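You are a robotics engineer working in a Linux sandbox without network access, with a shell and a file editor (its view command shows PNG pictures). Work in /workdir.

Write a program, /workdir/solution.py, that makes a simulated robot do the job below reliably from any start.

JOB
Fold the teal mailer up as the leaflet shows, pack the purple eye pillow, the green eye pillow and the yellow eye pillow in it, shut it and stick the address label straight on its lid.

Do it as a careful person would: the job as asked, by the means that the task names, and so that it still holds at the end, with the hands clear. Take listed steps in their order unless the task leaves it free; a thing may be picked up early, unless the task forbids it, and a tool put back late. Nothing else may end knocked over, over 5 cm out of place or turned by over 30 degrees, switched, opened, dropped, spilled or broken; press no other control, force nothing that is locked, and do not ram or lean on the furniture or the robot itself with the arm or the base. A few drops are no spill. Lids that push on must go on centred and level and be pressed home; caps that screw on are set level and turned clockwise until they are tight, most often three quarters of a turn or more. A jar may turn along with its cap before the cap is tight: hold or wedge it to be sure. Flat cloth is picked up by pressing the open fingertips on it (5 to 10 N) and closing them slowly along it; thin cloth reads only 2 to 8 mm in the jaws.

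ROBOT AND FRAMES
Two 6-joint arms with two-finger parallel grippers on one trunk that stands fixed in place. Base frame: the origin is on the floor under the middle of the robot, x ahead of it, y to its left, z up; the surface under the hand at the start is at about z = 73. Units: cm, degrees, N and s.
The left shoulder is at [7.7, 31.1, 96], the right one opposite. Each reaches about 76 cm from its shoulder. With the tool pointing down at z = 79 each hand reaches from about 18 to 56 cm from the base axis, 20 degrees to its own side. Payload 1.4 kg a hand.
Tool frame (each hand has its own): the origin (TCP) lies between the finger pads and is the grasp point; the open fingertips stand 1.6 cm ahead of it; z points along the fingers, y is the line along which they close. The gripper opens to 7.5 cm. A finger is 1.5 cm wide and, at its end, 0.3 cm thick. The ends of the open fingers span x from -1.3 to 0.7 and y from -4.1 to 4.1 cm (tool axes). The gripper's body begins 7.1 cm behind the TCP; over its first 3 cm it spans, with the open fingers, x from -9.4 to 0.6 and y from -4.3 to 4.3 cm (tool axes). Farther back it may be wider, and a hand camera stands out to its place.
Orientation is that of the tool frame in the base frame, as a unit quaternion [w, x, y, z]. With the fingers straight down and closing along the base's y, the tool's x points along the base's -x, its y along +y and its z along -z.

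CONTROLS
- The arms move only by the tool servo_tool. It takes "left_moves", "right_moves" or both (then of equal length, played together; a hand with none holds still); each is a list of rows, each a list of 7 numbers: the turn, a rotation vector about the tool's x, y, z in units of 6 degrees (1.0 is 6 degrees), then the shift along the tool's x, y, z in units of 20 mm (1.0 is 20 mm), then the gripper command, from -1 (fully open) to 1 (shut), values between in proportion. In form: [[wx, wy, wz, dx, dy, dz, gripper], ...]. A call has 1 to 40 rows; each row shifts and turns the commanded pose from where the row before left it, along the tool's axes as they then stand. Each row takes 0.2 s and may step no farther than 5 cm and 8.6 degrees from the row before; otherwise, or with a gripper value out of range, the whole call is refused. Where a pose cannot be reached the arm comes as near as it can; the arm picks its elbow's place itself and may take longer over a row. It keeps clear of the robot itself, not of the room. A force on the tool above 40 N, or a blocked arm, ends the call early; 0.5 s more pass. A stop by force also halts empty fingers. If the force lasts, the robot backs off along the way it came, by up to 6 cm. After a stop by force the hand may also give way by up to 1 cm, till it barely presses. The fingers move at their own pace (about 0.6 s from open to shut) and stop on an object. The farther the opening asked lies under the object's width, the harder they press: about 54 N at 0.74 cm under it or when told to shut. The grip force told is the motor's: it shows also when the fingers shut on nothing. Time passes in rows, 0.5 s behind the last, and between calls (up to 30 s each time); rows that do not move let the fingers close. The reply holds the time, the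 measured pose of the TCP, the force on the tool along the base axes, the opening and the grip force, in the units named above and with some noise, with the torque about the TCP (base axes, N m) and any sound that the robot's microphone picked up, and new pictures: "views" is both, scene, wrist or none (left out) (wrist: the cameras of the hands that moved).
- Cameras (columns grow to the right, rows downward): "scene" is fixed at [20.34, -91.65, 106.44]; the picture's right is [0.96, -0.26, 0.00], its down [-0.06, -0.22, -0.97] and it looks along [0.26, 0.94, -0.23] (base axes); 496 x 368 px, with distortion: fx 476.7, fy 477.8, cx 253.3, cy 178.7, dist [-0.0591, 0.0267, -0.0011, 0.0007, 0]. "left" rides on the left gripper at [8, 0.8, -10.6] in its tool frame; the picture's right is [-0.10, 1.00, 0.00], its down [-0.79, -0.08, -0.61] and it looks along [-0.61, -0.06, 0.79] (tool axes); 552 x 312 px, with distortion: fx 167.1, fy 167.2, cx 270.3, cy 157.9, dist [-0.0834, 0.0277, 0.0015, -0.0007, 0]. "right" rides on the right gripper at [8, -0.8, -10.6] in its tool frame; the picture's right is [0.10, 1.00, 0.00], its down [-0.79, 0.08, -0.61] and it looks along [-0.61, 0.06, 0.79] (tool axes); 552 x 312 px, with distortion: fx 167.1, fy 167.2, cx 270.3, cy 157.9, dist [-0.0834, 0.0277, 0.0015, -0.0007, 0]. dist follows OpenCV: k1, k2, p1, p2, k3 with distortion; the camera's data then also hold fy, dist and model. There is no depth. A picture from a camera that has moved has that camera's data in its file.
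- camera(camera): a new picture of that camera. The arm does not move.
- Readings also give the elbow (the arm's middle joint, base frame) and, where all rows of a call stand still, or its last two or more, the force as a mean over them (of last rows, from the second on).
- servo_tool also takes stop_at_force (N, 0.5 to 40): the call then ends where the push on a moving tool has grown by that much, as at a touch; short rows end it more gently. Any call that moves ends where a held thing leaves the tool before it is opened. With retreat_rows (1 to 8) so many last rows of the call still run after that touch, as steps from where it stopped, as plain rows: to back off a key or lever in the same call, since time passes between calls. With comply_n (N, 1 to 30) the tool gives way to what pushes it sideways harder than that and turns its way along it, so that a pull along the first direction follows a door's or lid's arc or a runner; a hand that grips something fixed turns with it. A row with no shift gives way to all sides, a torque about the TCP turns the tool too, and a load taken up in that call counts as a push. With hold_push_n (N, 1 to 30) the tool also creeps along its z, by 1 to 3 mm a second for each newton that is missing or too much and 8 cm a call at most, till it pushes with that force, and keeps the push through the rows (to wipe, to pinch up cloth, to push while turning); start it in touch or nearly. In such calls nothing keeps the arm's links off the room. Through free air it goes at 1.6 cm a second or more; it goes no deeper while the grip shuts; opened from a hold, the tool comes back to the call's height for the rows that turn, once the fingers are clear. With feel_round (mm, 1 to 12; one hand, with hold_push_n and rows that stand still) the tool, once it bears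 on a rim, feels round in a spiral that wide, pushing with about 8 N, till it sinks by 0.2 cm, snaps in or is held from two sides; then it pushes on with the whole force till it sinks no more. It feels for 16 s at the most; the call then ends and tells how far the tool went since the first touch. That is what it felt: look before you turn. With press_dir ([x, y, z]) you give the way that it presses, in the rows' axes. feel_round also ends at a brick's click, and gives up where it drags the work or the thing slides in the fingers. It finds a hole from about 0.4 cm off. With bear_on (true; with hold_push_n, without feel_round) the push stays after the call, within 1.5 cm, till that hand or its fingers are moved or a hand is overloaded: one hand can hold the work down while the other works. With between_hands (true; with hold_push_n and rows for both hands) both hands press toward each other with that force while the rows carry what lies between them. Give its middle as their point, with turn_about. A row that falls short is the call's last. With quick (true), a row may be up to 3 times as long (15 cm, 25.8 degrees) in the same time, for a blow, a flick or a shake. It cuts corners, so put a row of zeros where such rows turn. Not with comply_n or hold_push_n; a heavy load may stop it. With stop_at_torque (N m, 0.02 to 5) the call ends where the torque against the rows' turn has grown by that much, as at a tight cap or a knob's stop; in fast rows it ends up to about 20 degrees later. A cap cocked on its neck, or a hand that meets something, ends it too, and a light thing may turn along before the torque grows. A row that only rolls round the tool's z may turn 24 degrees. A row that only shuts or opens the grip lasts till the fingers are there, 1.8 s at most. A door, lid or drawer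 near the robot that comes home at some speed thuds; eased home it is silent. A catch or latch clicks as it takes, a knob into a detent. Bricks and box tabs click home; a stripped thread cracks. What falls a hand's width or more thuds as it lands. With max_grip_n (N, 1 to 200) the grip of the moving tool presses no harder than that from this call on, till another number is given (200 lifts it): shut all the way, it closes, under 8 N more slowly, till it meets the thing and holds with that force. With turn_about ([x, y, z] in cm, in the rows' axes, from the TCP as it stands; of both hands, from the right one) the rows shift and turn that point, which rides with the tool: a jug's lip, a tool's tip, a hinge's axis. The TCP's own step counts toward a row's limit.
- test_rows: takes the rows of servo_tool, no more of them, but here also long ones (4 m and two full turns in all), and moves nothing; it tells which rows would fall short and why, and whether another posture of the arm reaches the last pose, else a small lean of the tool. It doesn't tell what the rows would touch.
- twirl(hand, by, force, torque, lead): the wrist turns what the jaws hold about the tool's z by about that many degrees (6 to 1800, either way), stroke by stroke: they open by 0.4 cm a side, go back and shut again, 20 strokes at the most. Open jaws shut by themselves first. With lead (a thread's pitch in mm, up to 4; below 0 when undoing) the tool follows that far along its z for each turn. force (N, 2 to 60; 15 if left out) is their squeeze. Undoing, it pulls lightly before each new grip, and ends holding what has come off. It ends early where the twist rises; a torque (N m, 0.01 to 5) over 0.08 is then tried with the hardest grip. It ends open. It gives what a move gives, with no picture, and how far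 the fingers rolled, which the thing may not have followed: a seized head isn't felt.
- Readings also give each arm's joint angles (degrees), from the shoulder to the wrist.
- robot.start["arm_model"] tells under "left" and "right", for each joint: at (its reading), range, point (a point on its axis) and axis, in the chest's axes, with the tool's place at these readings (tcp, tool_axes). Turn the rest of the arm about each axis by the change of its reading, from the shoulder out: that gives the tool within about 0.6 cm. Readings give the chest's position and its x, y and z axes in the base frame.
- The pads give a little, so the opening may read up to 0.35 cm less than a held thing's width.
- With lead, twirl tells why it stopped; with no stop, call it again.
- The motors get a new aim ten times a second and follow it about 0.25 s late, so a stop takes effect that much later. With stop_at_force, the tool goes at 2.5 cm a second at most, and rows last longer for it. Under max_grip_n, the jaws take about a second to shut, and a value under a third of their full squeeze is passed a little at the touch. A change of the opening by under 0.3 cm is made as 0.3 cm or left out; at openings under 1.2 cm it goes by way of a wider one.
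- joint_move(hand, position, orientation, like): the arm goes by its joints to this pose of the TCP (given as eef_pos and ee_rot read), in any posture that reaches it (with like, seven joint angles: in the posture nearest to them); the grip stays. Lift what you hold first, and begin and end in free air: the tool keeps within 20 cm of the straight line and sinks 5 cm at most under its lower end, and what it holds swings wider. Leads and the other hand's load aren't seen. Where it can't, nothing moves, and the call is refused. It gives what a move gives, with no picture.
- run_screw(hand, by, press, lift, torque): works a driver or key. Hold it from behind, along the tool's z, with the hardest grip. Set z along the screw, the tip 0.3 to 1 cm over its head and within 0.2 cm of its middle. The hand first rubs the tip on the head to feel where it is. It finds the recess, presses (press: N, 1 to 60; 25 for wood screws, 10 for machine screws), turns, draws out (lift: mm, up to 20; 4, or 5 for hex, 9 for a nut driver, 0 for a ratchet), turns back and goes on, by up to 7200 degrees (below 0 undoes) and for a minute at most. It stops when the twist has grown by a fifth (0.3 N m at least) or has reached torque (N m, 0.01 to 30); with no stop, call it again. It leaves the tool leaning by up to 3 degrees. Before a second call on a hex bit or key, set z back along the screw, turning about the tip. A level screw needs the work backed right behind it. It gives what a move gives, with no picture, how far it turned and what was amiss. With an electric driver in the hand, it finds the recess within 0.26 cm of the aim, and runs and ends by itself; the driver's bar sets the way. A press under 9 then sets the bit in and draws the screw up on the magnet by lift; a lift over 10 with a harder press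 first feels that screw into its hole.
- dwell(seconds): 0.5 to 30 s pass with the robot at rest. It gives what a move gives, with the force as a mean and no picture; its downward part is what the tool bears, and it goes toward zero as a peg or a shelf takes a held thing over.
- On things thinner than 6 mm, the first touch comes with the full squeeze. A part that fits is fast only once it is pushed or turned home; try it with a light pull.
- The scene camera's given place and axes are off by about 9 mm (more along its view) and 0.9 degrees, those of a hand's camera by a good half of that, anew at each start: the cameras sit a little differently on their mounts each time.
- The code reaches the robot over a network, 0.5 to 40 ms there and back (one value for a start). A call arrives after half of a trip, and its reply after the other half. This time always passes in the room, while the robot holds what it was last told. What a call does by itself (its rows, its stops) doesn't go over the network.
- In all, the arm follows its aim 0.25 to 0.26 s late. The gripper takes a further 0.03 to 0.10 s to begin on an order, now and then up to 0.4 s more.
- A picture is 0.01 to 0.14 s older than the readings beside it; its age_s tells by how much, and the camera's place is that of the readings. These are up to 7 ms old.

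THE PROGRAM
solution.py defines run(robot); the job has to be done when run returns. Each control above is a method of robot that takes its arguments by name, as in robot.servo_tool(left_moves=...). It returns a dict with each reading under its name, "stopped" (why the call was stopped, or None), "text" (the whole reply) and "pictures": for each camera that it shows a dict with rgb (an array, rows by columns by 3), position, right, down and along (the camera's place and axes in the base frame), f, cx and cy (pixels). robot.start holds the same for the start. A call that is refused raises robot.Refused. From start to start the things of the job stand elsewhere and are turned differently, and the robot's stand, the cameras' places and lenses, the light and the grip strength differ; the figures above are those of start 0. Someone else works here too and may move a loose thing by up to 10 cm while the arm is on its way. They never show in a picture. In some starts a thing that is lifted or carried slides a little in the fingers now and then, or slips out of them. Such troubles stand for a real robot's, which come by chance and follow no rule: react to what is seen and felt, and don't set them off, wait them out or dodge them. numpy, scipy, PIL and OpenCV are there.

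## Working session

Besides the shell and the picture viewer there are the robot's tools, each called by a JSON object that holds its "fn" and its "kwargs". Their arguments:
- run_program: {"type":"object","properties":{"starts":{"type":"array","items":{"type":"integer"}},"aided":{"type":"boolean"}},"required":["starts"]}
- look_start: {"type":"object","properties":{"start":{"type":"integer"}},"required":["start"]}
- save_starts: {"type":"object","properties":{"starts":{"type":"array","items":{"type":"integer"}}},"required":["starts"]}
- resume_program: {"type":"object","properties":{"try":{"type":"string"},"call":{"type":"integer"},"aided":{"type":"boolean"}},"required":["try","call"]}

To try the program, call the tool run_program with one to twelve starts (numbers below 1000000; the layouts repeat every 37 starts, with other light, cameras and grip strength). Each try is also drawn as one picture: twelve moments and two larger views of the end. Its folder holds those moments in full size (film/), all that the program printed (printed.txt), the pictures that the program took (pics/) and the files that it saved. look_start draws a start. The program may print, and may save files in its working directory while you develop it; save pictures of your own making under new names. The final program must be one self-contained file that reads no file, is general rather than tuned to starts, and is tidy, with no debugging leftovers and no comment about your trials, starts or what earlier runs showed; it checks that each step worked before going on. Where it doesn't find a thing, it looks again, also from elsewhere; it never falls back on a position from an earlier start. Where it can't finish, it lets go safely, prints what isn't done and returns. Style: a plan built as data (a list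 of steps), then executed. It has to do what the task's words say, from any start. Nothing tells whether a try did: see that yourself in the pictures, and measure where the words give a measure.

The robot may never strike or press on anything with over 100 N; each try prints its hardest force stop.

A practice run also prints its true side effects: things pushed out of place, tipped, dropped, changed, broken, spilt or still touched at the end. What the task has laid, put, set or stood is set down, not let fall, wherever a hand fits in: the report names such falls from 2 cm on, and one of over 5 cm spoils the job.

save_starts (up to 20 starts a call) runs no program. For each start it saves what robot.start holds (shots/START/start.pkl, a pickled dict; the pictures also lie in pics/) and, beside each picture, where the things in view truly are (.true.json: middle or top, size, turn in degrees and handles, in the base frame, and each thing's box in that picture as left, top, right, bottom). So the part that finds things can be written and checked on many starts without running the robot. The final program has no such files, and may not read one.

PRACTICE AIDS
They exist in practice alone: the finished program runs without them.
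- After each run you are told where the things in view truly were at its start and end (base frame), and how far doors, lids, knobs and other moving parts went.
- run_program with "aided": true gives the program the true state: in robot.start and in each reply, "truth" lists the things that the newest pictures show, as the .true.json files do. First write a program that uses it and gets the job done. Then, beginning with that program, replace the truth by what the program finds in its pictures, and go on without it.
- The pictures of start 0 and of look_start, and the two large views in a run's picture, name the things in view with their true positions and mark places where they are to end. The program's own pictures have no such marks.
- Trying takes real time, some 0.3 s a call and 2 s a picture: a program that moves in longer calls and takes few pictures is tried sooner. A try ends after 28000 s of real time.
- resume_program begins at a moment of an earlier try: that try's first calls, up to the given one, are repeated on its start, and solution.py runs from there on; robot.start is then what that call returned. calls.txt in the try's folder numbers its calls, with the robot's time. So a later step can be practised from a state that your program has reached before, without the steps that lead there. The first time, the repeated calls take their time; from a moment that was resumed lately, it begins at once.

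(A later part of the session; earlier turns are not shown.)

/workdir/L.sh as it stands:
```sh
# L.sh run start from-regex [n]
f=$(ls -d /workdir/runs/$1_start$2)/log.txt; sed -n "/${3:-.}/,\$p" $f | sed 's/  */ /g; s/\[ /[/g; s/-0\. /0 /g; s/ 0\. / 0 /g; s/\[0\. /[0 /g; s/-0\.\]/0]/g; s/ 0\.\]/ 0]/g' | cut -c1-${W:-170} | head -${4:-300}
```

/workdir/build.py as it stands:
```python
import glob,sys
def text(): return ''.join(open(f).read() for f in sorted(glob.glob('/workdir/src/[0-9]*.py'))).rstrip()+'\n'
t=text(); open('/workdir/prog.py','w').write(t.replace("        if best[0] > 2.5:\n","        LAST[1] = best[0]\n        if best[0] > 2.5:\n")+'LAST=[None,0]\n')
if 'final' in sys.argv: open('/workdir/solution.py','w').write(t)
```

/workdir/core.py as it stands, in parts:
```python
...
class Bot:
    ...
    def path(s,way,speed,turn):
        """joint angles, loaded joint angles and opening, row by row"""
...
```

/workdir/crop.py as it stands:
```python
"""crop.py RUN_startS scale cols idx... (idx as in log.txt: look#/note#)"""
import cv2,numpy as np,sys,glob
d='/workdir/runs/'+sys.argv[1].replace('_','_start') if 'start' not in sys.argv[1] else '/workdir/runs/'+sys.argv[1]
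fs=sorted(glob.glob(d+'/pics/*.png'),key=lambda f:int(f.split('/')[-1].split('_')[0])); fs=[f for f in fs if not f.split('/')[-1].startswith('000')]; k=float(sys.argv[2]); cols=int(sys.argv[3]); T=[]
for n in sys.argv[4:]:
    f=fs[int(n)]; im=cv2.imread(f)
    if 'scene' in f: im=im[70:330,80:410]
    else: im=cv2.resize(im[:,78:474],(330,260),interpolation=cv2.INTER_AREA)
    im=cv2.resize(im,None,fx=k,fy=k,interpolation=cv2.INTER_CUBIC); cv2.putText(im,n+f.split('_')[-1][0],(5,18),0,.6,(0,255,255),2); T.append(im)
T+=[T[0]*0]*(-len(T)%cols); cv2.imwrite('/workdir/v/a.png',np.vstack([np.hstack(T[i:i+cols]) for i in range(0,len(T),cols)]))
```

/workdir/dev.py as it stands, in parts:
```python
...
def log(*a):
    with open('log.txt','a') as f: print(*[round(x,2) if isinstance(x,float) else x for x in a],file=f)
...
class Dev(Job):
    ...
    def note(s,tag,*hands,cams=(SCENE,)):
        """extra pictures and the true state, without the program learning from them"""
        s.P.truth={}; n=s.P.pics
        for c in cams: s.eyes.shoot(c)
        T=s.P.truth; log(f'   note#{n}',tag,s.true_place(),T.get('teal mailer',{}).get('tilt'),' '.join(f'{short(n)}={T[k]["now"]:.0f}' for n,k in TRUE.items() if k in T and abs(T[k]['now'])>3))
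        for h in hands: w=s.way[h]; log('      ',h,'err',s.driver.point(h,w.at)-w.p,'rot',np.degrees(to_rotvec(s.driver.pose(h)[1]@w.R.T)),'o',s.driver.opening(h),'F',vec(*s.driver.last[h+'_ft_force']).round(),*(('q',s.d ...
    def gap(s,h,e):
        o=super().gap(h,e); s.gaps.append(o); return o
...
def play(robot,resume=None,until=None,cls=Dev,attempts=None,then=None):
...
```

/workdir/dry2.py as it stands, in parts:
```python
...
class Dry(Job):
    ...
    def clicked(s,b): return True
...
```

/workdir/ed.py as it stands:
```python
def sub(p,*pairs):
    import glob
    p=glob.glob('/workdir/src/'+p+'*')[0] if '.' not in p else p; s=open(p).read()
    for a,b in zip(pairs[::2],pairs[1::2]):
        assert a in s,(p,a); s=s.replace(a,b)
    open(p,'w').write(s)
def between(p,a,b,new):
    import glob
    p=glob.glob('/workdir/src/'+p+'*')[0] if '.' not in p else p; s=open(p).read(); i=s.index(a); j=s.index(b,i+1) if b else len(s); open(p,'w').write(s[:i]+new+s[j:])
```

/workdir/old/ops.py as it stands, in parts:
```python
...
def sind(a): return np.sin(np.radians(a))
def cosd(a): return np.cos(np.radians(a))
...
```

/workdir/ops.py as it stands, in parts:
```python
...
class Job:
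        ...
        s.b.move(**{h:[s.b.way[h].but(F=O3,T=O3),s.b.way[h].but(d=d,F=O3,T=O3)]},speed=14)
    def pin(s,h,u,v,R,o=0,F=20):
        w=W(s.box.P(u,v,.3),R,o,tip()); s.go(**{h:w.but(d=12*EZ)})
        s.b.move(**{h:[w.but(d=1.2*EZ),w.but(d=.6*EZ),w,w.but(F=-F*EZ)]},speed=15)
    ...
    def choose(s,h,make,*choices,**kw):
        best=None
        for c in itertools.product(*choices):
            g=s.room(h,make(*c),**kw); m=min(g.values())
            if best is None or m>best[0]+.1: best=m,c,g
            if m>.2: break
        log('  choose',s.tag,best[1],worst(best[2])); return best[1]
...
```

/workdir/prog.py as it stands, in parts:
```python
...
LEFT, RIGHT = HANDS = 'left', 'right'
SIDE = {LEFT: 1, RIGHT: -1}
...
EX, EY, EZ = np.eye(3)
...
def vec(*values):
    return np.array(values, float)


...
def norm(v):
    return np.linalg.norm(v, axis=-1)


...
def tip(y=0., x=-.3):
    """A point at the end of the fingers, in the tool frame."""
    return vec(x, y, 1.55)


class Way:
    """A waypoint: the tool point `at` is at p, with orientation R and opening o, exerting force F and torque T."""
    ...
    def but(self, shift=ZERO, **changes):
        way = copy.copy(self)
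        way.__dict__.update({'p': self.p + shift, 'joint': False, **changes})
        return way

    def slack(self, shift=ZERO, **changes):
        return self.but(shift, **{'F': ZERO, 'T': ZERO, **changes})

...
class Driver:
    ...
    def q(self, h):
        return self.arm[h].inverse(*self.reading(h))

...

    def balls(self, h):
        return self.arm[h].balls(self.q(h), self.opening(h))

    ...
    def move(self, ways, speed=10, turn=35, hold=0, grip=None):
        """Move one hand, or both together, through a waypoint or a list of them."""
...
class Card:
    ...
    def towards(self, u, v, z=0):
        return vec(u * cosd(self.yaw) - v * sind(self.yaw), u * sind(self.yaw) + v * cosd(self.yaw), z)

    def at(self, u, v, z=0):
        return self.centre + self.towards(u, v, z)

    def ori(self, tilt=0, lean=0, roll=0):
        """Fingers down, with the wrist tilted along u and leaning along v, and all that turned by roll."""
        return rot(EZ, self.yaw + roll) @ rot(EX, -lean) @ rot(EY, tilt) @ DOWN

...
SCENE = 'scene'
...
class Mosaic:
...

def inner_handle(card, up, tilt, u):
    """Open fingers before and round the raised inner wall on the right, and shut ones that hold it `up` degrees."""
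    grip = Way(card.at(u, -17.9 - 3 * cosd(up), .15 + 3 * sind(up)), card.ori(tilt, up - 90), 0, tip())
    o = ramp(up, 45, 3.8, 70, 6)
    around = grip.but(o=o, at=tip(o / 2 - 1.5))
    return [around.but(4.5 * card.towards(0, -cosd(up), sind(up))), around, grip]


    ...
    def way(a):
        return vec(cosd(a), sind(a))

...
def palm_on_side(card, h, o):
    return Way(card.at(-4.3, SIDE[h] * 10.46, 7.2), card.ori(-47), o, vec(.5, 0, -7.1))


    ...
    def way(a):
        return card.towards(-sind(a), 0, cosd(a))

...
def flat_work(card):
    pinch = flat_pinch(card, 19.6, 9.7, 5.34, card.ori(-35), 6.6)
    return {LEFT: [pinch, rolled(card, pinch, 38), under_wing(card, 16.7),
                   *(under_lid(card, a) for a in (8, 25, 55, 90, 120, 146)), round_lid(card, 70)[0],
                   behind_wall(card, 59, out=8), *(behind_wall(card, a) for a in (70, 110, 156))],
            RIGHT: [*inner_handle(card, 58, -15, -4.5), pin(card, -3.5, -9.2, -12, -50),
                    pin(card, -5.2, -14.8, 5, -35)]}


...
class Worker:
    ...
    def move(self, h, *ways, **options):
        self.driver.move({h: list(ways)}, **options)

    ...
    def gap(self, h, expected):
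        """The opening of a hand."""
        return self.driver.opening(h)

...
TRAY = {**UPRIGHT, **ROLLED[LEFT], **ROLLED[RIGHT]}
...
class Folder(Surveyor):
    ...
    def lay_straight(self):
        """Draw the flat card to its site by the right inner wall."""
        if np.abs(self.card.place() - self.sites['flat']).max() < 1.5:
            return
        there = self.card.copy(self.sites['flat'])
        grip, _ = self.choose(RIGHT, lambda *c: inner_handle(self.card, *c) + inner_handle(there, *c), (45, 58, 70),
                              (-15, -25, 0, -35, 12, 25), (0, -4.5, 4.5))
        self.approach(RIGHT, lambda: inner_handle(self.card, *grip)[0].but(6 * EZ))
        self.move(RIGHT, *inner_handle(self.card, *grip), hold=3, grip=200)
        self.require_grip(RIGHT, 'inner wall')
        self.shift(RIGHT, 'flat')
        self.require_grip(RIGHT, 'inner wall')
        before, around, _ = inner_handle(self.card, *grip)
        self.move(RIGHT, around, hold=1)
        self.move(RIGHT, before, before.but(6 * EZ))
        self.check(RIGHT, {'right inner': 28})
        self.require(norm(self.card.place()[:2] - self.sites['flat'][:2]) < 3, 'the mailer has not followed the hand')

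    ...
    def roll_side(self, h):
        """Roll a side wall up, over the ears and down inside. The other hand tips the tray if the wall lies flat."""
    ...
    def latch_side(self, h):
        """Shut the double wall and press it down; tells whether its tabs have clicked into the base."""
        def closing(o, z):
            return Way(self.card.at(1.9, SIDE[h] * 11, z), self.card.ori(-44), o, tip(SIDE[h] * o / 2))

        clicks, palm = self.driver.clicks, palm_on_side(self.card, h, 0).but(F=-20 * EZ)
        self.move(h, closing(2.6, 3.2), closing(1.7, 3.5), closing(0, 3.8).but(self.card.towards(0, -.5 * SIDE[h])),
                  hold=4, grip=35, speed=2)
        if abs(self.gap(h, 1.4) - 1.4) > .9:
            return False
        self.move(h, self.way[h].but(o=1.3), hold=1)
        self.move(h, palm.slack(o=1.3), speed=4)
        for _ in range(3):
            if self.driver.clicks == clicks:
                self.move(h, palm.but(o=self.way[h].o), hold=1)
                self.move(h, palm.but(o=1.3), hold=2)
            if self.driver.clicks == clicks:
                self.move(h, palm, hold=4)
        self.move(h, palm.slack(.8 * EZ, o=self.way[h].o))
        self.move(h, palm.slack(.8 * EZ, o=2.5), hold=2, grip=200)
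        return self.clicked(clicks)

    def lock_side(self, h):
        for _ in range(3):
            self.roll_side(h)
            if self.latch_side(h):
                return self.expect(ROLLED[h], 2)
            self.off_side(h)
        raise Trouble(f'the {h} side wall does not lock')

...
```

```bash
cd /workdir; sh L.sh 091 30 ' 2\.0' 30; echo; sh L.sh 091 12 ' 6\.7' 40 | grep -v "^ right err"; echo; sh L.sh 091 5 ' 6\.7' 150
```

```text
[63] t=109 2.0 prise right right inner
 look#27 r 296/4 [36. -0.9 2.4] err [0 0 0] 
 pinch True [6.51, 6.51, 6.21, 6.16, 6.14, 6.14, 6.12, 6.1]
 look#29 r 300/6 [36. -1.2 2.6] err [0.1 0 -0.9] Ri=23 
[83] t=143 2.1 lay_straight
 look#31 r 338/4 [36. -1.2 2.6] err [0.1 0 -0.8] Ri=23 
 TROUBLE the right hand does not hold the inner wall [0.0]
 note#33 trouble [36.9 2.9 0.4] 0 Ri=23
 RECOVER
 look#36 lr 557/13 [37. 2.8 0 ] err [0 -0.1 -0.4] Ri=23 
[98] t=154 2.0 prise right right inner
[98] t=154 2.1 lay_straight
 look#39 r 339/6 [37. 2.8 0 ] err [0 -0.1 -0.4] Ri=23 
 TROUBLE the right hand does not hold the inner wall [0.0]
 note#41 trouble [36.9 6.3 -0.6] 0 Ri=22
GAVE UP 155 s real

[251] t=410 6.7 lock_side right
 look#86 r 246/43 [41.2 -5.8 0.6] err [0.1 0.2 0.4] front=85 back=91 Lfe=88 Lbe=88(94) Lw=11 Ri=29 
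 note#88 rolled [41.3 -5.7 1.2] 0 Lfe=88 Lbe=89 Rfe=90 Rbe=90 Ro=89 Rt=9 Ri=135
 latch False [0.92]
 note#90 latched [41.6 -5.6 2.2] 0 Lfe=88 Lbe=88 Rfe=90 Rbe=90 Ro=90 Rt=56 Ri=111
 look#92 r 268/9 [41.6 -5.5 2.4] err [0 0.1 0.1] front=86 back=91 Lfe=88 Lbe=88(94) Lw=11 Ri=74(66) 
 STOP stopped in row 13 (right hand): the held thing left the tool; the comm of 13
 note#94 rolled [41.8 -5.5 2.2] 0 Lfe=88 Lbe=88 Rfe=89 Rbe=90 Ro=88 Rt=44 Ri=106
 latch False [0.84]
 note#96 latched [41.8 -5.5 2.2] 0 Lfe=88 Lbe=88 Rfe=90 Rbe=90 Ro=90 Rt=60 Ri=109
 look#98 r 269/8 [41.7 -5.3 2.3] err [-0.1 0.1 0 ] front=86 back=91 Lfe=88 Lbe=88(94) Lw=11 Ri=74 
 note#100 rolled [41.7 -5.5 1.2] 0 Lfe=88 Lbe=88 Rfe=90 Rbe=90 Ro=90 Rt=49 Ri=101
 latch False [0.83]
 note#102 latched [41.7 -5.5 1.2] 0 Lfe=88 Lbe=88 Rfe=90 Rbe=90 Ro=90 Rt=61 Ri=109
 TROUBLE the right side wall does not lock []
 note#104 trouble [41.7 -5.5 1.2] 0 front=86 Lfe=88 Lbe=88 Rfe=88 Ro=52 Rt=40 Ri=74
 RECOVER
 look#107 lr 473/31 [42.2 -5.4 -2.9] err [0 0 -0.2] Lfe=85 Rfe=88 Rbe=87 Ro=49 Ri=67(77) 
[351] t=533 6.0 clamp_front
 look#110 r 252/11 [42.2 -5.2 -2.9] err [0 0.1 -0.1] front=50 Lfe=85 Rfe=88 Rbe=87 Ro=49 Ri=67(77) 
 gaps [0.22]
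[358] t=545 6.1 fold_ear left back
[358] t=545 6.2 fold_ear left front
[358] t=545 6.3 tap_back
 look#112 l 263/12 [41.7 -5.8 -2.2] err [0 0.3 -0.5] front=86 Lbe=82 Lw=11 Rfe=86(91) Rbe=87 Ro=41(49) Ri=69(78) 
 look#114 l 264/13 [41.7 -5.7 -2. ] err [0 0.2 -0.3] front=86 Lbe=82 Lw=12 Rfe=86(91) Rbe=87 Ro=41(49) Ri=69(78) 
[367] t=556 6.4 hold_ears
 look#116 l 277/12 [41.6 -5.9 -1.9] err [-0.1 0 -0.2] front=86 Lfe=84 Lbe=82 Lw=12 Rfe=86(91) Rbe=87 Ro=41(48) Ri=69(77) 
 gaps [0.22]
[380] t=576 6.5 fold_ear right back
[380] t=576 6.6 fold_ear right front
[380] t=576 6.7 lock_side right
 look#118 r 212/35 [41.7 -5.7 -1.4] err [0 0.2 0.4] front=87 back=92 Lfe=88 Lbe=88(93) Lw=12 Ri=65(77) 
 note#120 rolled [42.1 -5.6 0.2] 0 Lfe=88 Lbe=89 Rfe=89 Rbe=90 Ro=88 Rt=6 Ri=133
 latch False [0.91]
 note#122 latched [42. -5.7 0.2] 0 Lfe=88 Lbe=88 Rfe=90 Rbe=90 Ro=90 Rt=57 Ri=113

[263] t=423 6.7 lock_side right
 look#90 r 298/13 [40.7 2.4 -0.1] err [-0.1 0 0.5] front=87 back=92 Lfe=89 Lbe=90(93) Lw=10 Ri=29(34) 
 note#92 rolled [40.9 2.4 0.4] 0 Lfe=89 Lbe=90 Rfe=90 Rbe=90 Ro=90 Rt=11 Ri=131
 right err [-0.3 0.2 0.3] rot [0.1 0.1 0.5] o 3.23 F [-2. -1. 2.]
 STOP stopped in row 2 (right hand): the held thing left the tool; the comma of 3
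 latch False [1.32]
 note#94 latched [41.3 2.5 0.4] 0 Lfe=89 Lbe=90 Rfe=90 Rbe=90 Ro=90 Rt=58 Ri=112
 look#96 r 318/23 [41.2 2.5 0.8] err [-0.1 0.1 0.4] front=87 back=91 Lfe=89 Lbe=90(93) Lw=10 Ri=74 
 note#98 rolled [41.3 2.5 0.4] 0 Lfe=89 Lbe=90 Rfe=89 Rbe=90 Ro=88 Rt=44 Ri=107
 right err [-0.7 -0.1 -0.4] rot [-0.8 1.2 0.3] o 3.23 F [-1. -1. 1.]
 latch False [0.86]
 note#100 latched [41.4 2.4 0.4] 0 Lfe=90 Lbe=90 Rfe=90 Rbe=90 Ro=90 Rt=58 Ri=110
 look#102 r 277/42 [41.2 2.5 0.5] err [-0.2 0.1 0.1] front=87 back=91 Lfe=90 Lbe=90(93) Lw=10 Ri=74(61) 
 note#104 rolled [41.4 2.4 0.4] 0 Lfe=90 Lbe=90 Rfe=89 Rbe=90 Ro=88 Rt=50 Ri=100
 right err [-0.9 0 -0.4] rot [-0.8 1.9 1. ] o 3.23 F [-1. -1. 1.]
 latch False [0.82]
 note#106 latched [41.4 2.4 0.4] 0 Lfe=90 Lbe=90 Rfe=90 Rbe=90 Ro=90 Rt=61 Ri=110
 TROUBLE the right side wall does not lock []
 note#108 trouble [41.4 2.4 0.4] 0 Lfe=90 Lbe=90 Rfe=87 Rbe=88 Ro=52 Rt=40 Ri=74
 RECOVER
 look#111 lr 436/69 [42.2 2.5 -3.4] err [-0.1 0 0.2] Lfe=86 Rfe=87 Rbe=87 Ro=49 Ri=67(76) 
[363] t=544 6.0 clamp_front
 look#114 r 234/42 [42.2 2.6 -3.2] err [-0.1 0.2 0.4] front=51 Lfe=86 Rfe=87 Rbe=87 Ro=49 Ri=67(76) 
 gaps [0.26]
[370] t=557 6.1 fold_ear left back
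[370] t=557 6.2 fold_ear left front
[370] t=557 6.3 tap_back
 look#116 l 207/21 [41.7 2. -4.3] err [-0.1 -0.1 -0.6] front=86 Lbe=85 Lw=10 Rfe=84(91) Rbe=87 Ro=41(48) Ri=69(79) off [-0.3 0 -0.4]
 look#118 l 195/21 [41.6 2. -3.5] err [-0.2 0 0.1] front=86 Lbe=85 Lw=13 Rfe=84(91) Rbe=87 Ro=41(48) Ri=69(80) 
[379] t=567 6.4 hold_ears
 look#120 l 238/13 [41.5 2. -3.4] err [-0.1 -0.1 0.2] front=86 Lfe=86 Lbe=85 Lw=13 Rfe=84(90) Rbe=87 Ro=41(48) Ri=69(80) 
 gaps [0.23]
[394] t=590 6.5 fold_ear right back
[394] t=590 6.6 fold_ear right front
[394] t=590 6.7 lock_side right
 look#122 r 307/20 [41.6 2.4 -2.4] err [0 0 0.2] front=87 back=89 Lfe=88 Lbe=89 Lw=13 Ri=65(77) 
 note#124 rolled [42. 2.5 -1.6] 0 Lfe=88 Lbe=89 Rfe=89 Rbe=90 Ro=88 Rt=50 Ri=101
 right err [-0.9 0.2 -0.5] rot [-0.4 1.8 0.9] o 3.2 F [-1. -1. 2.]
 latch False [0.82]
 note#126 latched [42. 2.5 -1.6] 0 Lfe=88 Lbe=89 Rfe=90 Rbe=90 Ro=89 Rt=58 Ri=109
 look#128 r 292/32 [41.9 2.4 -1.3] err [-0.1 0 0.3] front=87 back=90 Lfe=88 Lbe=89 Lw=13 Ri=74(65) 
 note#130 rolled [42. 2.5 -1.6] 0 Lfe=88 Lbe=89 Rfe=89 Rbe=90 Ro=88 Rt=52 Ri=99
 right err [-0.8 0.1 -0.5] rot [-0.2 1.7 0.6] o 3.23 F [-2. 0 1.]
 !! heard: click, click
 latch True [0.82]
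 note#132 latched [42.1 2.5 -0.6] 0 Lfe=88 Lbe=89 Rfe=90 Rbe=90 Ro=90 Rt=78 Ri=101
[447] t=661 6.8 off_side left
[450] t=665 6.9 home left
[451] t=667 6.10 off_side right
[454] t=670 7.0 take_tray left
 look#134 r 353/41 [42. 2.4 -1.3] err [-0.2 0 0.3] front=87 back=90 Ri=101(90) 
 gaps [0.86, 0.86]
[461] t=677 7.1 fold_ear left back
[461] t=677 7.2 fold_ear left front
[461] t=677 7.3 flatten_wing
[464] t=684 7.4 lock_side left
 look#136 l 334/31 [42. 2.3 -1.2] err [-0.1 0 -0.6] front=87 back=88 Ri=102(90) 
 note#138 rolled [42.4 2.1 -2.6] 0 Lfe=90 Lbe=90 Lo=90 Lt=99 Li=41 Lw=4 Rfe=90 Rbe=90 Ro=90 Rt=79 Ri=102
 left err [0.5 -0.3 0.6] rot [-0.5 -1.5 -0.2] o 3.2 F [0 0 5.]
 force[478] left [-13. 3. 29.]
 force[479] left [-13. 3. 29.]
 force[480] left [-12. 4. 28.]
 force[481] left [-12. 4. 29.]
 latch False [1.58]
 note#140 latched [42.9 1.6 -4.6] 0 Lfe=90 Lbe=90 Lo=90 Lt=69 Li=110 Lw=4 Rfe=90 Ro=90 Rt=79 Ri=102
 look#142 l 344/12 [42.7 1.5 -4.2] err [-0.1 -0.1 0.4] Ri=102(89) 
 look#144 l 346/13 [42.7 1.4 -4.3] err [-0.1 -0.2 0.3] Lw=4 Ri=102(89) 
 note#146 rolled [42.8 1.7 -3.6] 0 front=87 Lfe=89 Lbe=89 Lo=88 Lt=70 Li=82 Rfe=90 Rbe=90 Ro=90 Rt=79 Ri=102
 left err [-0.8 0.4 -0.5] rot [0.8 1.7 -0.3] o 3.23 F [-2. 2. 1.]
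 !! heard: click, click
 latch True [0.86]
 note#148 latched [42.8 1.6 -3.6] 0 Lfe=90 Lbe=90 Lo=90 Lt=90 Li=89 Lw=4 Rfe=90 Ro=90 Rt=79 Ri=101
[517] t=747 7.5 off_side left
[520] t=751 7.6 home left
[521] t=753 7.7 slide_tray pack
 gaps [0.86]
[524] t=756 7.8 off_side right
[527] t=759 7.9 home right
[528] t=761 8.0 pack purple
 look#150 l 393/25 [40.3 2.4 2.9] err [0 -0.3 -0.5] Lw=4 
 pillow#152 purple True [29.9 38.2 73.9] 68 err [-0.3 -0.4 0 ] 2 tilt 0
 carried purple [29.9 38.2 73.4] -> [41.3 2.5 74.1] True [5.15, 5.15, 5.15]
 pillow#153 purple True [41.1 2.3 74.2] 93 err [0.3 -0.2 0 ] 0 tilt 0
[541] t=782 9.0 pack green
 look#154 l 405/22 [40.2 2.5 3. ] err [-0.1 -0.2 -0.4] Lw=4 
 pillow#156 green True [40.8 40.4 73.9] 91 err [-0.1 -0.4 0 ] 0 tilt 0
 carried green [40.8 40.4 73.4] -> [41.2 2.5 75.9] True [5.12, 5.12, 5.12]
 pillow#157 green True [40.9 2.6 76. ] 92 err [0.3 -0.1 0 ] -1 tilt 0
[554] t=807 10.0 pack yellow
 look#158 l 405/18 [40.2 2.4 2.9] err [-0.1 -0.3 -0.5] lid=-1 Lw=4 
 pillow#160 yellow True [49.9 41.1 73.9] 91 err [0.1 0.8 0 ] 0 tilt 0
 carried yellow [49.9 41.1 73.4] -> [41.2 2.5 77.7] True [5.12, 5.12, 5.12]
 pillow#161 yellow True [41.1 2.6 77.8] 91 err [0.3 -1. 0 ] -2 tilt 0
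[569] t=833 11.0 home left
[570] t=837 11.1 take_tray lid
 look#162 r 388/65 [40.2 2.5 3.5] err [-0.1 -0.1 0.1] Ri=102(89) 
 gaps [0.86, 0.86]
[578] t=846 11.2 fold_tuck
 look#164 l 294/36 [47.8 0.3 1.9] err [-0.1 -0.1 1.5] Lw=4 Ri=102(89) 
 look#166 l 366/41 [47.8 0.4 0.5] err [-0.2 0 0.1] tuck=47(54) Ri=103(89) 
 gaps [0.2]
[591] t=867 11.3 start_wing left
 look#168 l 321/33 [48. 0.1 1. ] err [0 -0.3 0.6] Ri=103(89) off [-0.2 0.1 -0.2]
 gaps [0.26]
[599] t=885 11.4 fold_wing left
 look#170 l 307/29 [48. 0.2 1.4] err [0.1 -0.2 1. ] Lw=37 Ri=103(89) off [-0.4 -0.1 -0.2]
 gaps [0.66]
[605] t=894 11.5 off_side right
[608] t=898 11.6 start_wing right
 look#172 r 415/31 [48. 0.1 1.8] tuck=46(52) Lw=172 Ri=103(89) 
 gaps [0.26]
[616] t=915 11.7 fold_wing right
 look#174 r 359/31 [48.1 0.1 2.1] tuck=46(52) Lw=172 Ri=103(89) Rw=37 off [-0.2 0.3 -0.1]
 gaps [0.56]
[622] t=924 11.8 off_wing right
[624] t=927 11.9 crease_lid
 look#176 l 386/19 [46.4 2.4 11.5] err [-0.1 -0.1 0.1] lid=25 tuck=46(52) Lw=104(91) Ri=103(89) Rw=94 
 gaps [0.66]
[630] t=937 12.0 shut
 look#178 r 287/28 [46.4 2.5 11.8] err [-0.1 0 0.4] lid=25 tuck=46(52) Lw=104(91) Ri=103(89) Rw=94 off [0 0 -0.3]
 STOP stopped in row 5 (right hand): the held thing left the tool; the comma of 5
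 look#180 r 233/137 [43.1 1.7 11.3] err [0 0 0.9] lid=53(93) tuck=55(81) Lw=103(90) Ri=103(89) Rw=94(90) 
[659] t=974 13.0 take_label
 label#182 True [53.2 -31.9 80.5] 10 err [-0.1 0.1 0 ] -1
 gaps [0.03]
[666] t=990 13.1 lay_label
 look#183 r 338/89 [46. 10.7 12.4] err [-0.2 -0.1 0 ] lid=48(95) tuck=64(79) Lw=102(90) Ri=104(90) Rw=98(90) 
 look#185 r 329/52 [47.6 19.1 10.7] err [-0.1 -0.1 0.3] lid=47(99) tuck=64(79) Lw=102(90) Ri=104(90) Rw=95(90) 
 look#187 r 324/71 [49.2 27.7 10.1] err [-0.1 -0.2 0.7] lid=48(102) tuck=64(79) Lw=102(90) Ri=104(90) Rw=94(90) 
 !! right hand out of reach, approached as far as the arm can: row 6 (row 6: the arm would meet the other arm; short by 0.5 cm and 0.0
 TROUBLE a pose is out of reach []
 note#189 trouble [50.5 30.9 9.4] 0 front=91 back=90 lid=49 tuck=64 Lo=90 Lt=89 Li=90 Lw=102 Ro=90 Rt=75 Ri=104 Rw=92
 RECOVER
 look#192 l 358/29 [50.4 30.5 9.7] err [-0.1 -0.4 0.3] lid=49 tuck=64(68) Lw=102(95) Ro=90(100) Ri=104(90) Rw=92(103) 
[689] t=1006 13.0 take_label
[689] t=1006 13.1 lay_label
 TROUBLE the right hand cannot reach []
 note#194 trouble [50.5 30.9 9.4] 0 front=91 lid=49 tuck=64 Lt=89 Lw=102 Ro=90 Rt=75 Ri=104 Rw=92
GAVE UP 1306 s real
```

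```bash
cd /workdir; cat > solution.py <<'E'
import sys; sys.path.insert(0,'/workdir')
from dev import *
def then(s):
    h=RIGHT; s.roll_side(h); N=lambda t,c=(SCENE,h): s.note(t,h,cams=c)
    def closing(o, z): return Way(s.card.at(1.9, SIDE[h] * 11, z), s.card.ori(-44), o, tip(SIDE[h] * o / 2))
    palm=palm_on_side(s.card, h, 0); c=s.driver.clicks
    s.move(h, closing(2.6, 3.2), closing(1.7, 3.5), closing(0, 3.8).but(s.card.towards(0, -.5 * SIDE[h])), hold=4, grip=35, speed=2); N('shut')
    s.move(h, s.way[h].but(o=1.3), hold=1); N('eased')
    s.move(h, palm.slack(o=1.3), speed=4); N('palm')
    for f in (8,16,22,28):
        s.move(h, palm.but(o=1.3,F=-f*EZ), hold=2); N(f'F{f}')
    s.move(h, s.way[h].but(o=0), hold=4); N('shut')
    s.move(h, s.way[h].but(o=1.3), hold=2); N('eased')
    s.move(h, s.way[h].but(o=0), hold=4); N('shut')
def run(robot): play(robot,resume=('091_start12',251),then=then)
E
```

```text
(no output)
```

{"fn": "resume_program", "kwargs": {"try": "091_start12", "call": 251, "aided": true}}

```text
start 12: the program ran to its end; ended at 437 s after 37 calls; force stops 0; side effects: order box left front ear is still touched; order box left back ear is still touched; order box right side is still touched; order box right inner is still touched; order box right roll is still touched; picture: runs/092_start12/film.png
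truly, at the start (base frame, cm): teal mailer middle [37.3, -7.7, 73.1], turned -95.0 degrees; eye pillow middle [31.9, 19.7, 73.9], turned 146.0 degrees; teal mailer inside top [37.7, -7.7, 73.3], turned -95.0 degrees; eye pillow middle [49.9, 23.0, 73.9], turned 165.0 degrees; eye pillow middle [64.7, 17.8, 73.9], turned 169.0 degrees; address label middle [57.9, -41.7, 80.5], turned -95.0 degrees; teal mailer left inner wall middle [39.2, 13.4, 73.1], turned to 0.0 degrees (shut 90.0, open 0.0); teal mailer front wall middle [27.5, -6.8, 73.1], turned to 0.0 degrees (shut 90.0, open 0.0); teal mailer left wall top middle [38.9, 9.9, 73.1], turned to 0.0 degrees (shut 90.0, open 0.0); teal mailer left outer wall middle [38.6, 6.3, 73.1], turned to 0.0 degrees (shut 90.0, open 0.0); teal mailer right front ear middle [26.4, -20.3, 73.1], turned to -0.0 degrees (shut 90.0, open 0.0); teal mailer right outer wall middle [36.1, -21.8, 73.1], turned to 0.0 degrees (shut 90.0, open 0.0); teal mailer left front ear middle [28.8, 6.6, 73.1], turned to -0.0 degrees (shut 90.0, open 0.0); teal mailer right wall top middle [35.8, -25.3, 73.1], turned to 0.0 degrees (shut 90.0, open 0.0); teal mailer left back ear middle [48.3, 4.9, 73.1], turned to 0.0 degrees (shut 90.0, open 0.0); teal mailer back wall middle [47.2, -8.6, 73.1], turned to -0.0 degrees (shut 90.0, open 0.0)
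truly, at the end (base frame, cm): teal mailer middle [42.9, -5.9, 73.1], turned -86.0 degrees; eye pillow middle [35.8, 28.3, 73.9], turned 0.0 degrees; teal mailer inside top [43.3, -5.8, 73.3], turned -86.0 degrees; eye pillow middle [45.1, 28.1, 73.9], turned -1.0 degrees; eye pillow middle [64.7, 17.8, 73.9], turned 169.0 degrees; address label middle [57.9, -41.7, 80.5], turned -95.0 degrees; teal mailer right outer wall middle [43.6, -16.7, 76.4], turned to 90.1 degrees (shut 90.0, open 0.0); teal mailer right inner wall middle [43.6, -16.0, 76.5], turned to 94.1 degrees (shut 90.0, open 0.0); teal mailer right wall top middle [43.6, -16.3, 79.7], turned to 86.3 degrees (shut 90.0, open 0.0); teal mailer right front ear middle [39.7, -16.6, 76.5], turned to 89.7 degrees (shut 90.0, open 0.0); teal mailer right back ear middle [47.2, -16.1, 76.2], turned to 89.7 degrees (shut 90.0, open 0.0); teal mailer left front ear middle [38.3, 4.5, 76.5], turned to 87.8 degrees (shut 90.0, open 0.0); teal mailer left outer wall middle [42.0, 8.2, 73.2], turned to 0.1 degrees (shut 90.0, open 0.0); teal mailer left back ear middle [45.8, 4.9, 76.2], turned to 88.4 degrees (shut 90.0, open 0.0); teal mailer left wall top middle [41.7, 11.8, 73.2], turned to 0.0 degrees (shut 90.0, open 0.0); teal mailer left inner wall middle [41.5, 15.3, 73.2], turned to -0.1 degrees (shut 90.0, open 0.0)
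truly, parts that move: teal mailer left inner wall turns from 90 (shut) to 0 (open) degrees: 0 at the start, -0.3 to 0 on the way, -0.1 at the end; teal mailer front wall turns from 90 (shut) to 0 (open) degrees: 0 at the start, 0 to 87.3 on the way, 85.2 at the end; teal mailer left wall top turns from 90 (shut) to 0 (open) degrees: 0 at the start, -0.2 to 0 on the way, 0 at the end; teal mailer left outer wall turns from 90 (shut) to 0 (open) degrees: 0 at the start, -3.1 to 0.4 on the way, 0.1 at the end; teal mailer right front ear turns from 90 (shut) to 0 (open) degrees: -0 at the start, -0 to 169.8 on the way, 89.7 at the end; teal mailer right outer wall turns from 90 (shut) to 0 (open) degrees: 0 at the start, -0.3 to 90.5 on the way, 90.1 at the end; teal mailer left front ear turns from 90 (shut) to 0 (open) degrees: -0 at the start, -0 to 166.3 on the way, 87.8 at the end; teal mailer right wall top turns from 90 (shut) to 0 (open) degrees: 0 at the start, -3.9 to 86.3 on the way, 86.3 at the end
```

```bash
cd /workdir; sh L.sh 092 12 . 40 | sed 's/Lfe.*Ro/Ro/'; python3 crop.py 092_12 1.4 3 6 12 14 7 13 15
```

```text
 look#0 r 244/44 [41.2 -5.8 0.6] err [0.1 0.1 0.4] front=85 back=91 Lfe=88 Lbe=88(94) Lw=11 Ri=29 
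 note#2 shut [41.3 -5.8 1.2] 0 Ro=90 Rt=50 Ri=126
 right err [-0.3 0.2 -0.3] rot [0.5 0.6 0.5] o 0.96 F [0 0 -2.]
 note#4 eased [41.3 -5.8 1.2] 0 Ro=90 Rt=46 Ri=126
 right err [-0.3 0.3 -0.2] rot [0.7 0.5 0.6] o 1.25 F [1. 0 -2.]
 note#6 palm [42.1 -5.4 4.2] 0 Ro=90 Rt=50 Ri=124
 right err [0.4 0.5 1.1] rot [1. -2.3 0.8] o 1.21 F [-3. 0 6.]
 note#8 F8 [42.1 -5.4 4.2] 0 Ro=90 Rt=54 Ri=122
 right err [0.4 0.5 0.4] rot [0.8 -2.3 0.6] o 1.16 F [1. 0 5.]
 note#10 F16 [42. -5.4 4.2] 0 Ro=90 Rt=57 Ri=121
 right err [0 0.4 -0.2] rot [0.4 -0.6 0.9] o 1.13 F [4. 1. 11.]
 note#12 F22 [42. -5.4 4.2] 0 Ro=90 Rt=71 Ri=109
 right err [-0.3 0.5 -0.5] rot [0 0.2 0.6] o 1.1 F [5. 1. 15.]
 !! heard: click, click
 note#14 F28 [42. -5.5 4.2] 0 Ro=90 Rt=81 Ri=99
 right err [-0.4 0.5 -0.6] rot [0.5 0.8 0.3] o 1.36 F [4. 3. 20.]
 note#16 shut [42. -5.5 4.2] 0 Ro=90 Rt=85 Ri=95
 right err [-0.4 0.3 -0.7] rot [-0.5 0.8 1.1] o 0.91 F [2. 1. 20.]
 note#18 eased [42. -5.5 4.2] 0 Ro=90 Rt=85 Ri=94
 right err [-0.4 0.4 -0.7] rot [-0.2 0.7 1.1] o 1.3 F [3. 3. 22.]
 note#20 shut [42. -5.5 4.2] 0 Ro=90 Rt=86 Ri=94
 right err [-0.4 0.3 -0.7] rot [-0.6 0.8 1.4] o 0.9 F [2. 1. 20.]
```

View /workdir/v/a.png

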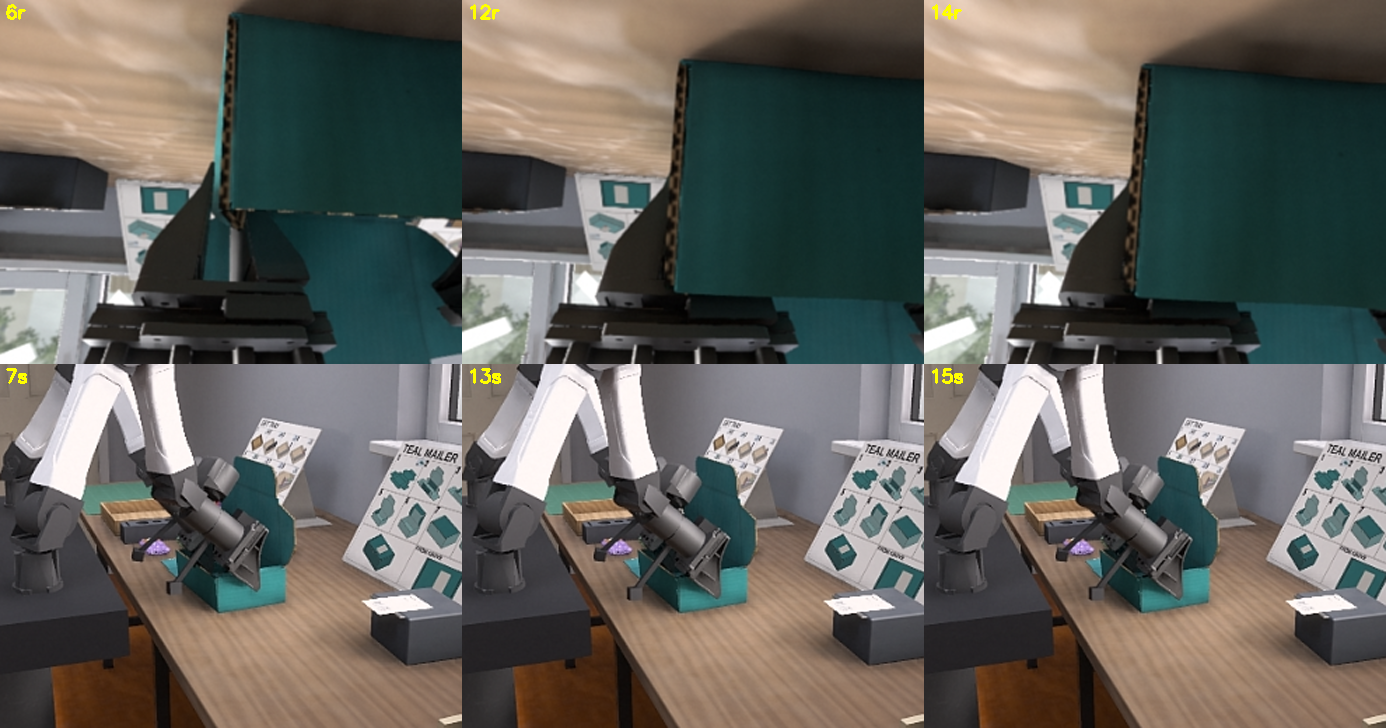

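```bash
cd /workdir; python3 - <<'E'
from ed import *
between('7a',"def inner_handle(","def pin(",'''def inner_handle(card, a, up, tilt, u):
    """Open fingers before and round the right inner wall at a degrees, and shut ones that hold it `up` degrees."""
    below = 6.4 * sind(up - a) + .8
    r = max(3, (below * cosd(up) + .45) / sind(up))
    grip = Way(card.at(u, -17.9 - r * cosd(up), .15 + r * sind(up)), card.ori(tilt, up - 90), 0, tip())
    around = grip.but(o=below + 1.5, at=tip(below / 2 - .75))
    return [around.but((7.5 - r) * card.towards(0, -cosd(up), sind(up))), around, grip]


''')
sub('7a',"inner_handle(card, 58, -15, -4.5)","inner_handle(card, 26, 58, -15, -4.5)")
sub('8b',"""        grip, _ = self.choose(RIGHT, lambda *c: inner_handle(self.card, *c) + inner_handle(there, *c), (45, 58, 70),
                              (-15, -25, 0, -35, 12, 25), (0, -4.5, 4.5))""","""        grip, _ = self.choose(RIGHT, lambda *c: inner_handle(self.card, *c) + inner_handle(there, *c),
                              [np.clip(self.card.angle['right inner'] - 2, 20, 27)], (45, 58, 70),
                              (-15, -25, 0, -35, 12, 25), (0, -4.5, 4.5))""")
between('8b',"        clicks, palm = self.driver.clicks","    def lock_side(",'''        clicks, palm = self.driver.clicks, palm_on_side(self.card, h, 1.4)
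        self.move(h, closing(2.6, 3.2), closing(1.7, 3.5), closing(0, 3.8).but(self.card.towards(0, -.5 * SIDE[h])),
                  hold=4, grip=35, speed=2)
        if 1.1 < self.gap(h, .9) < 2.3:
            self.move(h, self.way[h].but(.7 * EZ), hold=4, grip=200)
        if abs(self.gap(h, .9) - .9) > .35:
            return False
        self.move(h, self.way[h].but(o=1.4), hold=1)
        self.move(h, palm, speed=4)
        for force in (14, 20, 25, 30, 35):
            locked = self.clicked(clicks)
            self.move(h, palm.but(F=-force * EZ), hold=2)
            self.move(h, self.way[h].but(o=0), hold=3, grip=35)
            if locked or norm(self.driver.force(h)) > 28:
                break
        self.move(h, palm.but(.8 * EZ, o=0))
        self.move(h, palm.but(.8 * EZ, o=2.5), hold=2, grip=200)
        return self.clicked(clicks)

''')
sub('2_',"""    def balls(self, h):
        return self.arm[h].balls(self.q(h)""","""    def force(self, h):
        return vec(*self.last[h + '_ft_force'])

    def balls(self, h):
        return self.arm[h].balls(self.q(h)""")
E
python3 build.py; python3 crop.py 091_5 1.4 3 176 178 180 177 179 181; grep -n -B1 -A32 "def shut" ops.py
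```

```text
290-        return W(p,R@rot(EY,-10),o,tip(-k*o/2),f*e(l+t+90)+g*e(l+t),card=dict(lid=l,tuck=t))
291:    def shut(s):
292-        b=s.b; s.tag='shut'; D=s.box.D; l,t=s.box.a['lid'],s.box.a['tuck']; at=s.straddle
293-        stop=W(s.box.P(7.3,1,5.6),s.ori(35,-15,75),0,tip()); s.go(left=stop.but(d=D(1.5,0,2))); b.move(left=stop); b.settle('left'); s.frozen=1
294-        def both(*way,**k): b.move(left=[stop.but(F=-D(1,0)*max(w.F@D(1,0)-.3,0)) for w in way],right=list(way),**k)
295-        w=at(l,t,3.9,-20,7.5).but(F=O3); s.go(right=w.but(d=3*EZ)); b.move(right=w.but(d=.6*EZ)); b.settle('right'); s.see('ready',hands=HANDS)
296-        both(at(42,54,3.9,-20,7.5),at(50,60,3.9,-20,7.5),at(55,72,3.8,-20,7.5),speed=5); s.see('72',hands=HANDS)
297-        both(at(56,85,3.7,-22),at(56,100,3.6,-26),at(56,114,3.6,-30),speed=4); s.see('114',hands=HANDS)
298-        b.settle('left'); b.settle('right'); s.see('settled',hands=HANDS)
299-        both(at(63,112,3.6,-28),at(70,108,3.5,-26),speed=3); s.see('in',hands=HANDS)
300-        w=W(s.box.on('lid',22.5,0,-.15,lid=71),b.way['right'].R,6,b.way['right'].at*A(1,0,1)-A(0,3*np.sign(b.way['right'].at[1]),0),-2*EZ); b.move(left=stop,right=w); s.see('let',hands=HANDS)
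301-        b.move(right=[w.but(p=s.box.on('lid',22.5+d,0,-.15,lid=a),R=at(a,90,3,tilt).R,F=-F*EZ) for a,d,tilt,F in((80,.5,-15,3),(90,1.5,-5,5))],speed=4); s.see('down',hands=HANDS)
302-        b.move(right=b.way['right'].but(F=-15*EZ),hold=3); s.see('pressed',hands=['right']); s.lift('right',6*EZ); b.wait(5); s.frozen=0; s.see('shut',('scene','right'))
303-    def press_lid(s):
304-        b=s.b; w=W(s.box.P(-5,0,6.85),s.ori(-10),0,tip()); s.go(right=w.but(d=7*EZ)); b.move(right=[w.but(d=3*EZ),w],speed=4); s.see('down',hands=['right'])
305-        b.move(right=w.but(F=-15*EZ),hold=3); s.see('pressed',hands=['right']); s.lift('right',8*EZ); b.wait(5); s.see('shut',('scene','right'))
306-    def check_room(s,h):
307-        if s.mock: print(s.tag,'holder',worst(gaps(s.b.arm[h],s.b.qw[h],0,None,s.standing()),1.5))
308-    def pinch(s,p,az,dip,k,o=0):
309-        z=A(cosd(az)*cosd(dip),sind(az)*cosd(dip),-sind(dip)); return W(p,frame(z,y=k*EZ),o,tip())
310-    def take_label(s,c,az,al,dip,k):
311-        b=s.b; h='right'; s.tag='label'; R=rot(EZ,az); s.blocks.pop('label',0); s.blocks['feeder'].room=-.2
312-        w=s.pinch(A(*c)+R@A(-3.2,-np.sign(al)*min(abs(al)/40,1.7),0),az+al,dip,k,3); far=w.but(d=R@A(-4,0,0)); s.go(right=far); b.move(right=w); b.settle(h); s.see('at label',('scene',h),[h])
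313-        b.move(right=w.but(o=0),hold=4,max_grip_n=20); s.see('pinched',('scene',h),[h])
314-        b.move(right=w.but(o=0,d=R@A(-.5,0,2)),speed=3); s.see('up',('scene',h),[h]); log(b.truth.get('address label'))
315-        b.move(right=w.but(o=0,d=R@A(-2,0,7)),speed=6); s.see('up',('scene',h),[h]); log(b.truth.get('address label'))
316-    def stick(s,k):
317-        b=s.b; h='right'; s.tag='stick'; L=lambda u,v,z=0:s.box.on('lid',19.7-u,v,-.15-z); sl=90-s.box.a['lid']; v=-2
318-        def lab(): t=b.truth.get('address label'); t and log('   label',(np.array(t['centre'])-s.box.c)@s.box.M,t['yaw']+90-s.box.yaw,t['tilt'],t['foot_top_z'])
319-        def at(a,z=0,o=0): return s.pinch(L(4.5-7.7*cosd(a),v,7.7*sind(a)+z),s.box.yaw,np.clip(a-3,22,30)+sl,k,o)
320-        s.go(right=at(33,3)); b.settle(h); s.see('over',('scene',h),[h]); lab()
321-        b.move(right=[at(33),at(25),at(15)],speed=3); s.see('half',('scene',h),[h]); lab()
322-        b.move(right=[at(6)],speed=3); s.see('laid',('scene',h),[h]); lab()
323-        make=lambda *o:[W(L(2.8,v),s.ori(*o),0,tip())]; w,=make(*s.choose('left',make,(0,15,-15),(20,0,40),(-30,-60,-90,60),other=b.way[h])); s.go(left=w.but(d=4*EZ)); b.move(left=[w.but(d=EZ),w,w.but(F=-8*EZ)]); s.see('pinned',('scene','left'),HANDS); lab()
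```

View /workdir/v/a.png

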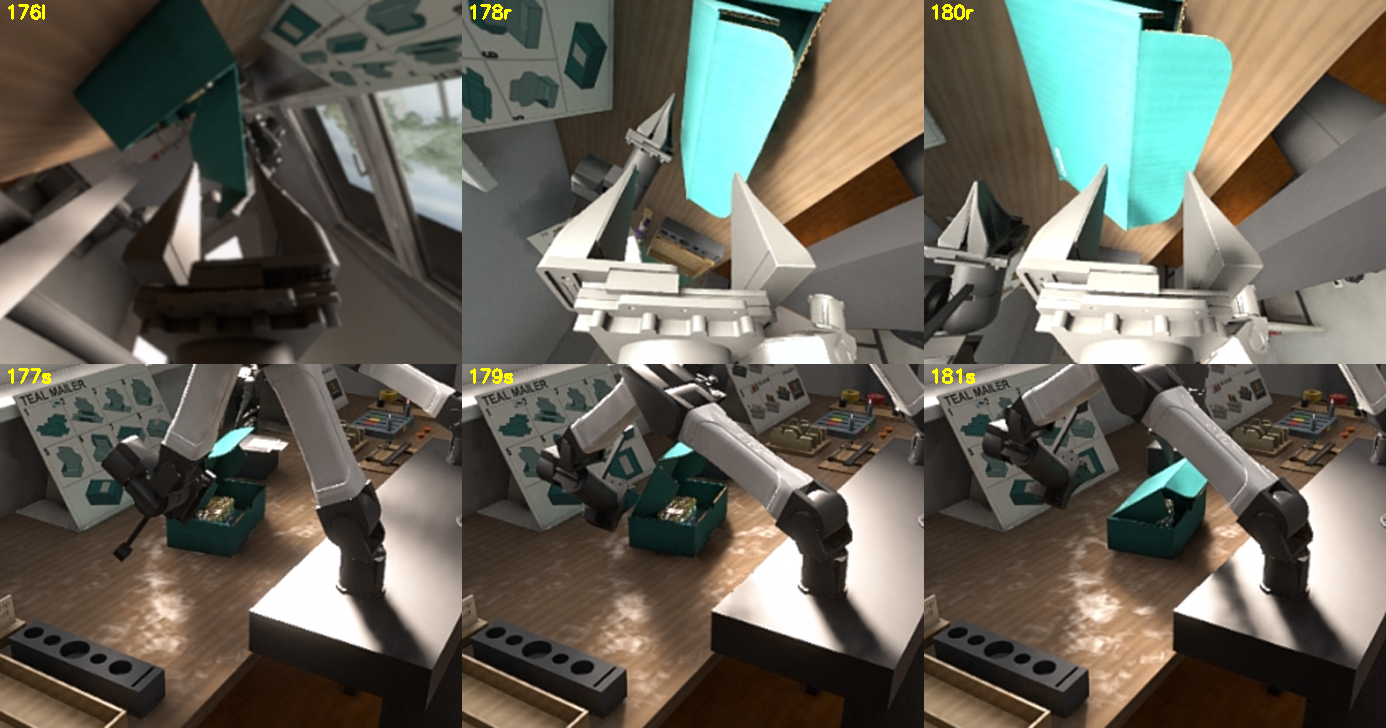

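```bash
cd /workdir; python3 - <<'E'
from ed import *
sub('dev.py',"    def gap(s,h,e):","""    def trace(s,step,*args,cams=(SCENE,RIGHT),skip=0):
        move=s.driver.move; n=[0]
        def traced(ways,*a,**k):
            move(ways,*a,**k); n[0]+=1
            if n[0]>skip: s.note(f'{step} {n[0]}',*ways,cams=cams)
        s.driver.move=traced
        try: getattr(s,step)(*args)
        except Trouble as e: log('  TROUBLE',e)
        finally: del s.driver.move
    def gap(s,h,e):""","if k in T and abs(T[k]['now'])>3))","if k in T and abs(T[k]['now'])>3 and not(n in TRAY and abs(T[k]['now']-90)<3)))")
E
cat > solution.py <<'E'
import sys; sys.path.insert(0,'/workdir')
from dev import *
def then(s): s.trace('shut',skip=2)
def run(robot): play(robot,resume=('091_start5',630),then=then)
E
```

```text
(no output)
```

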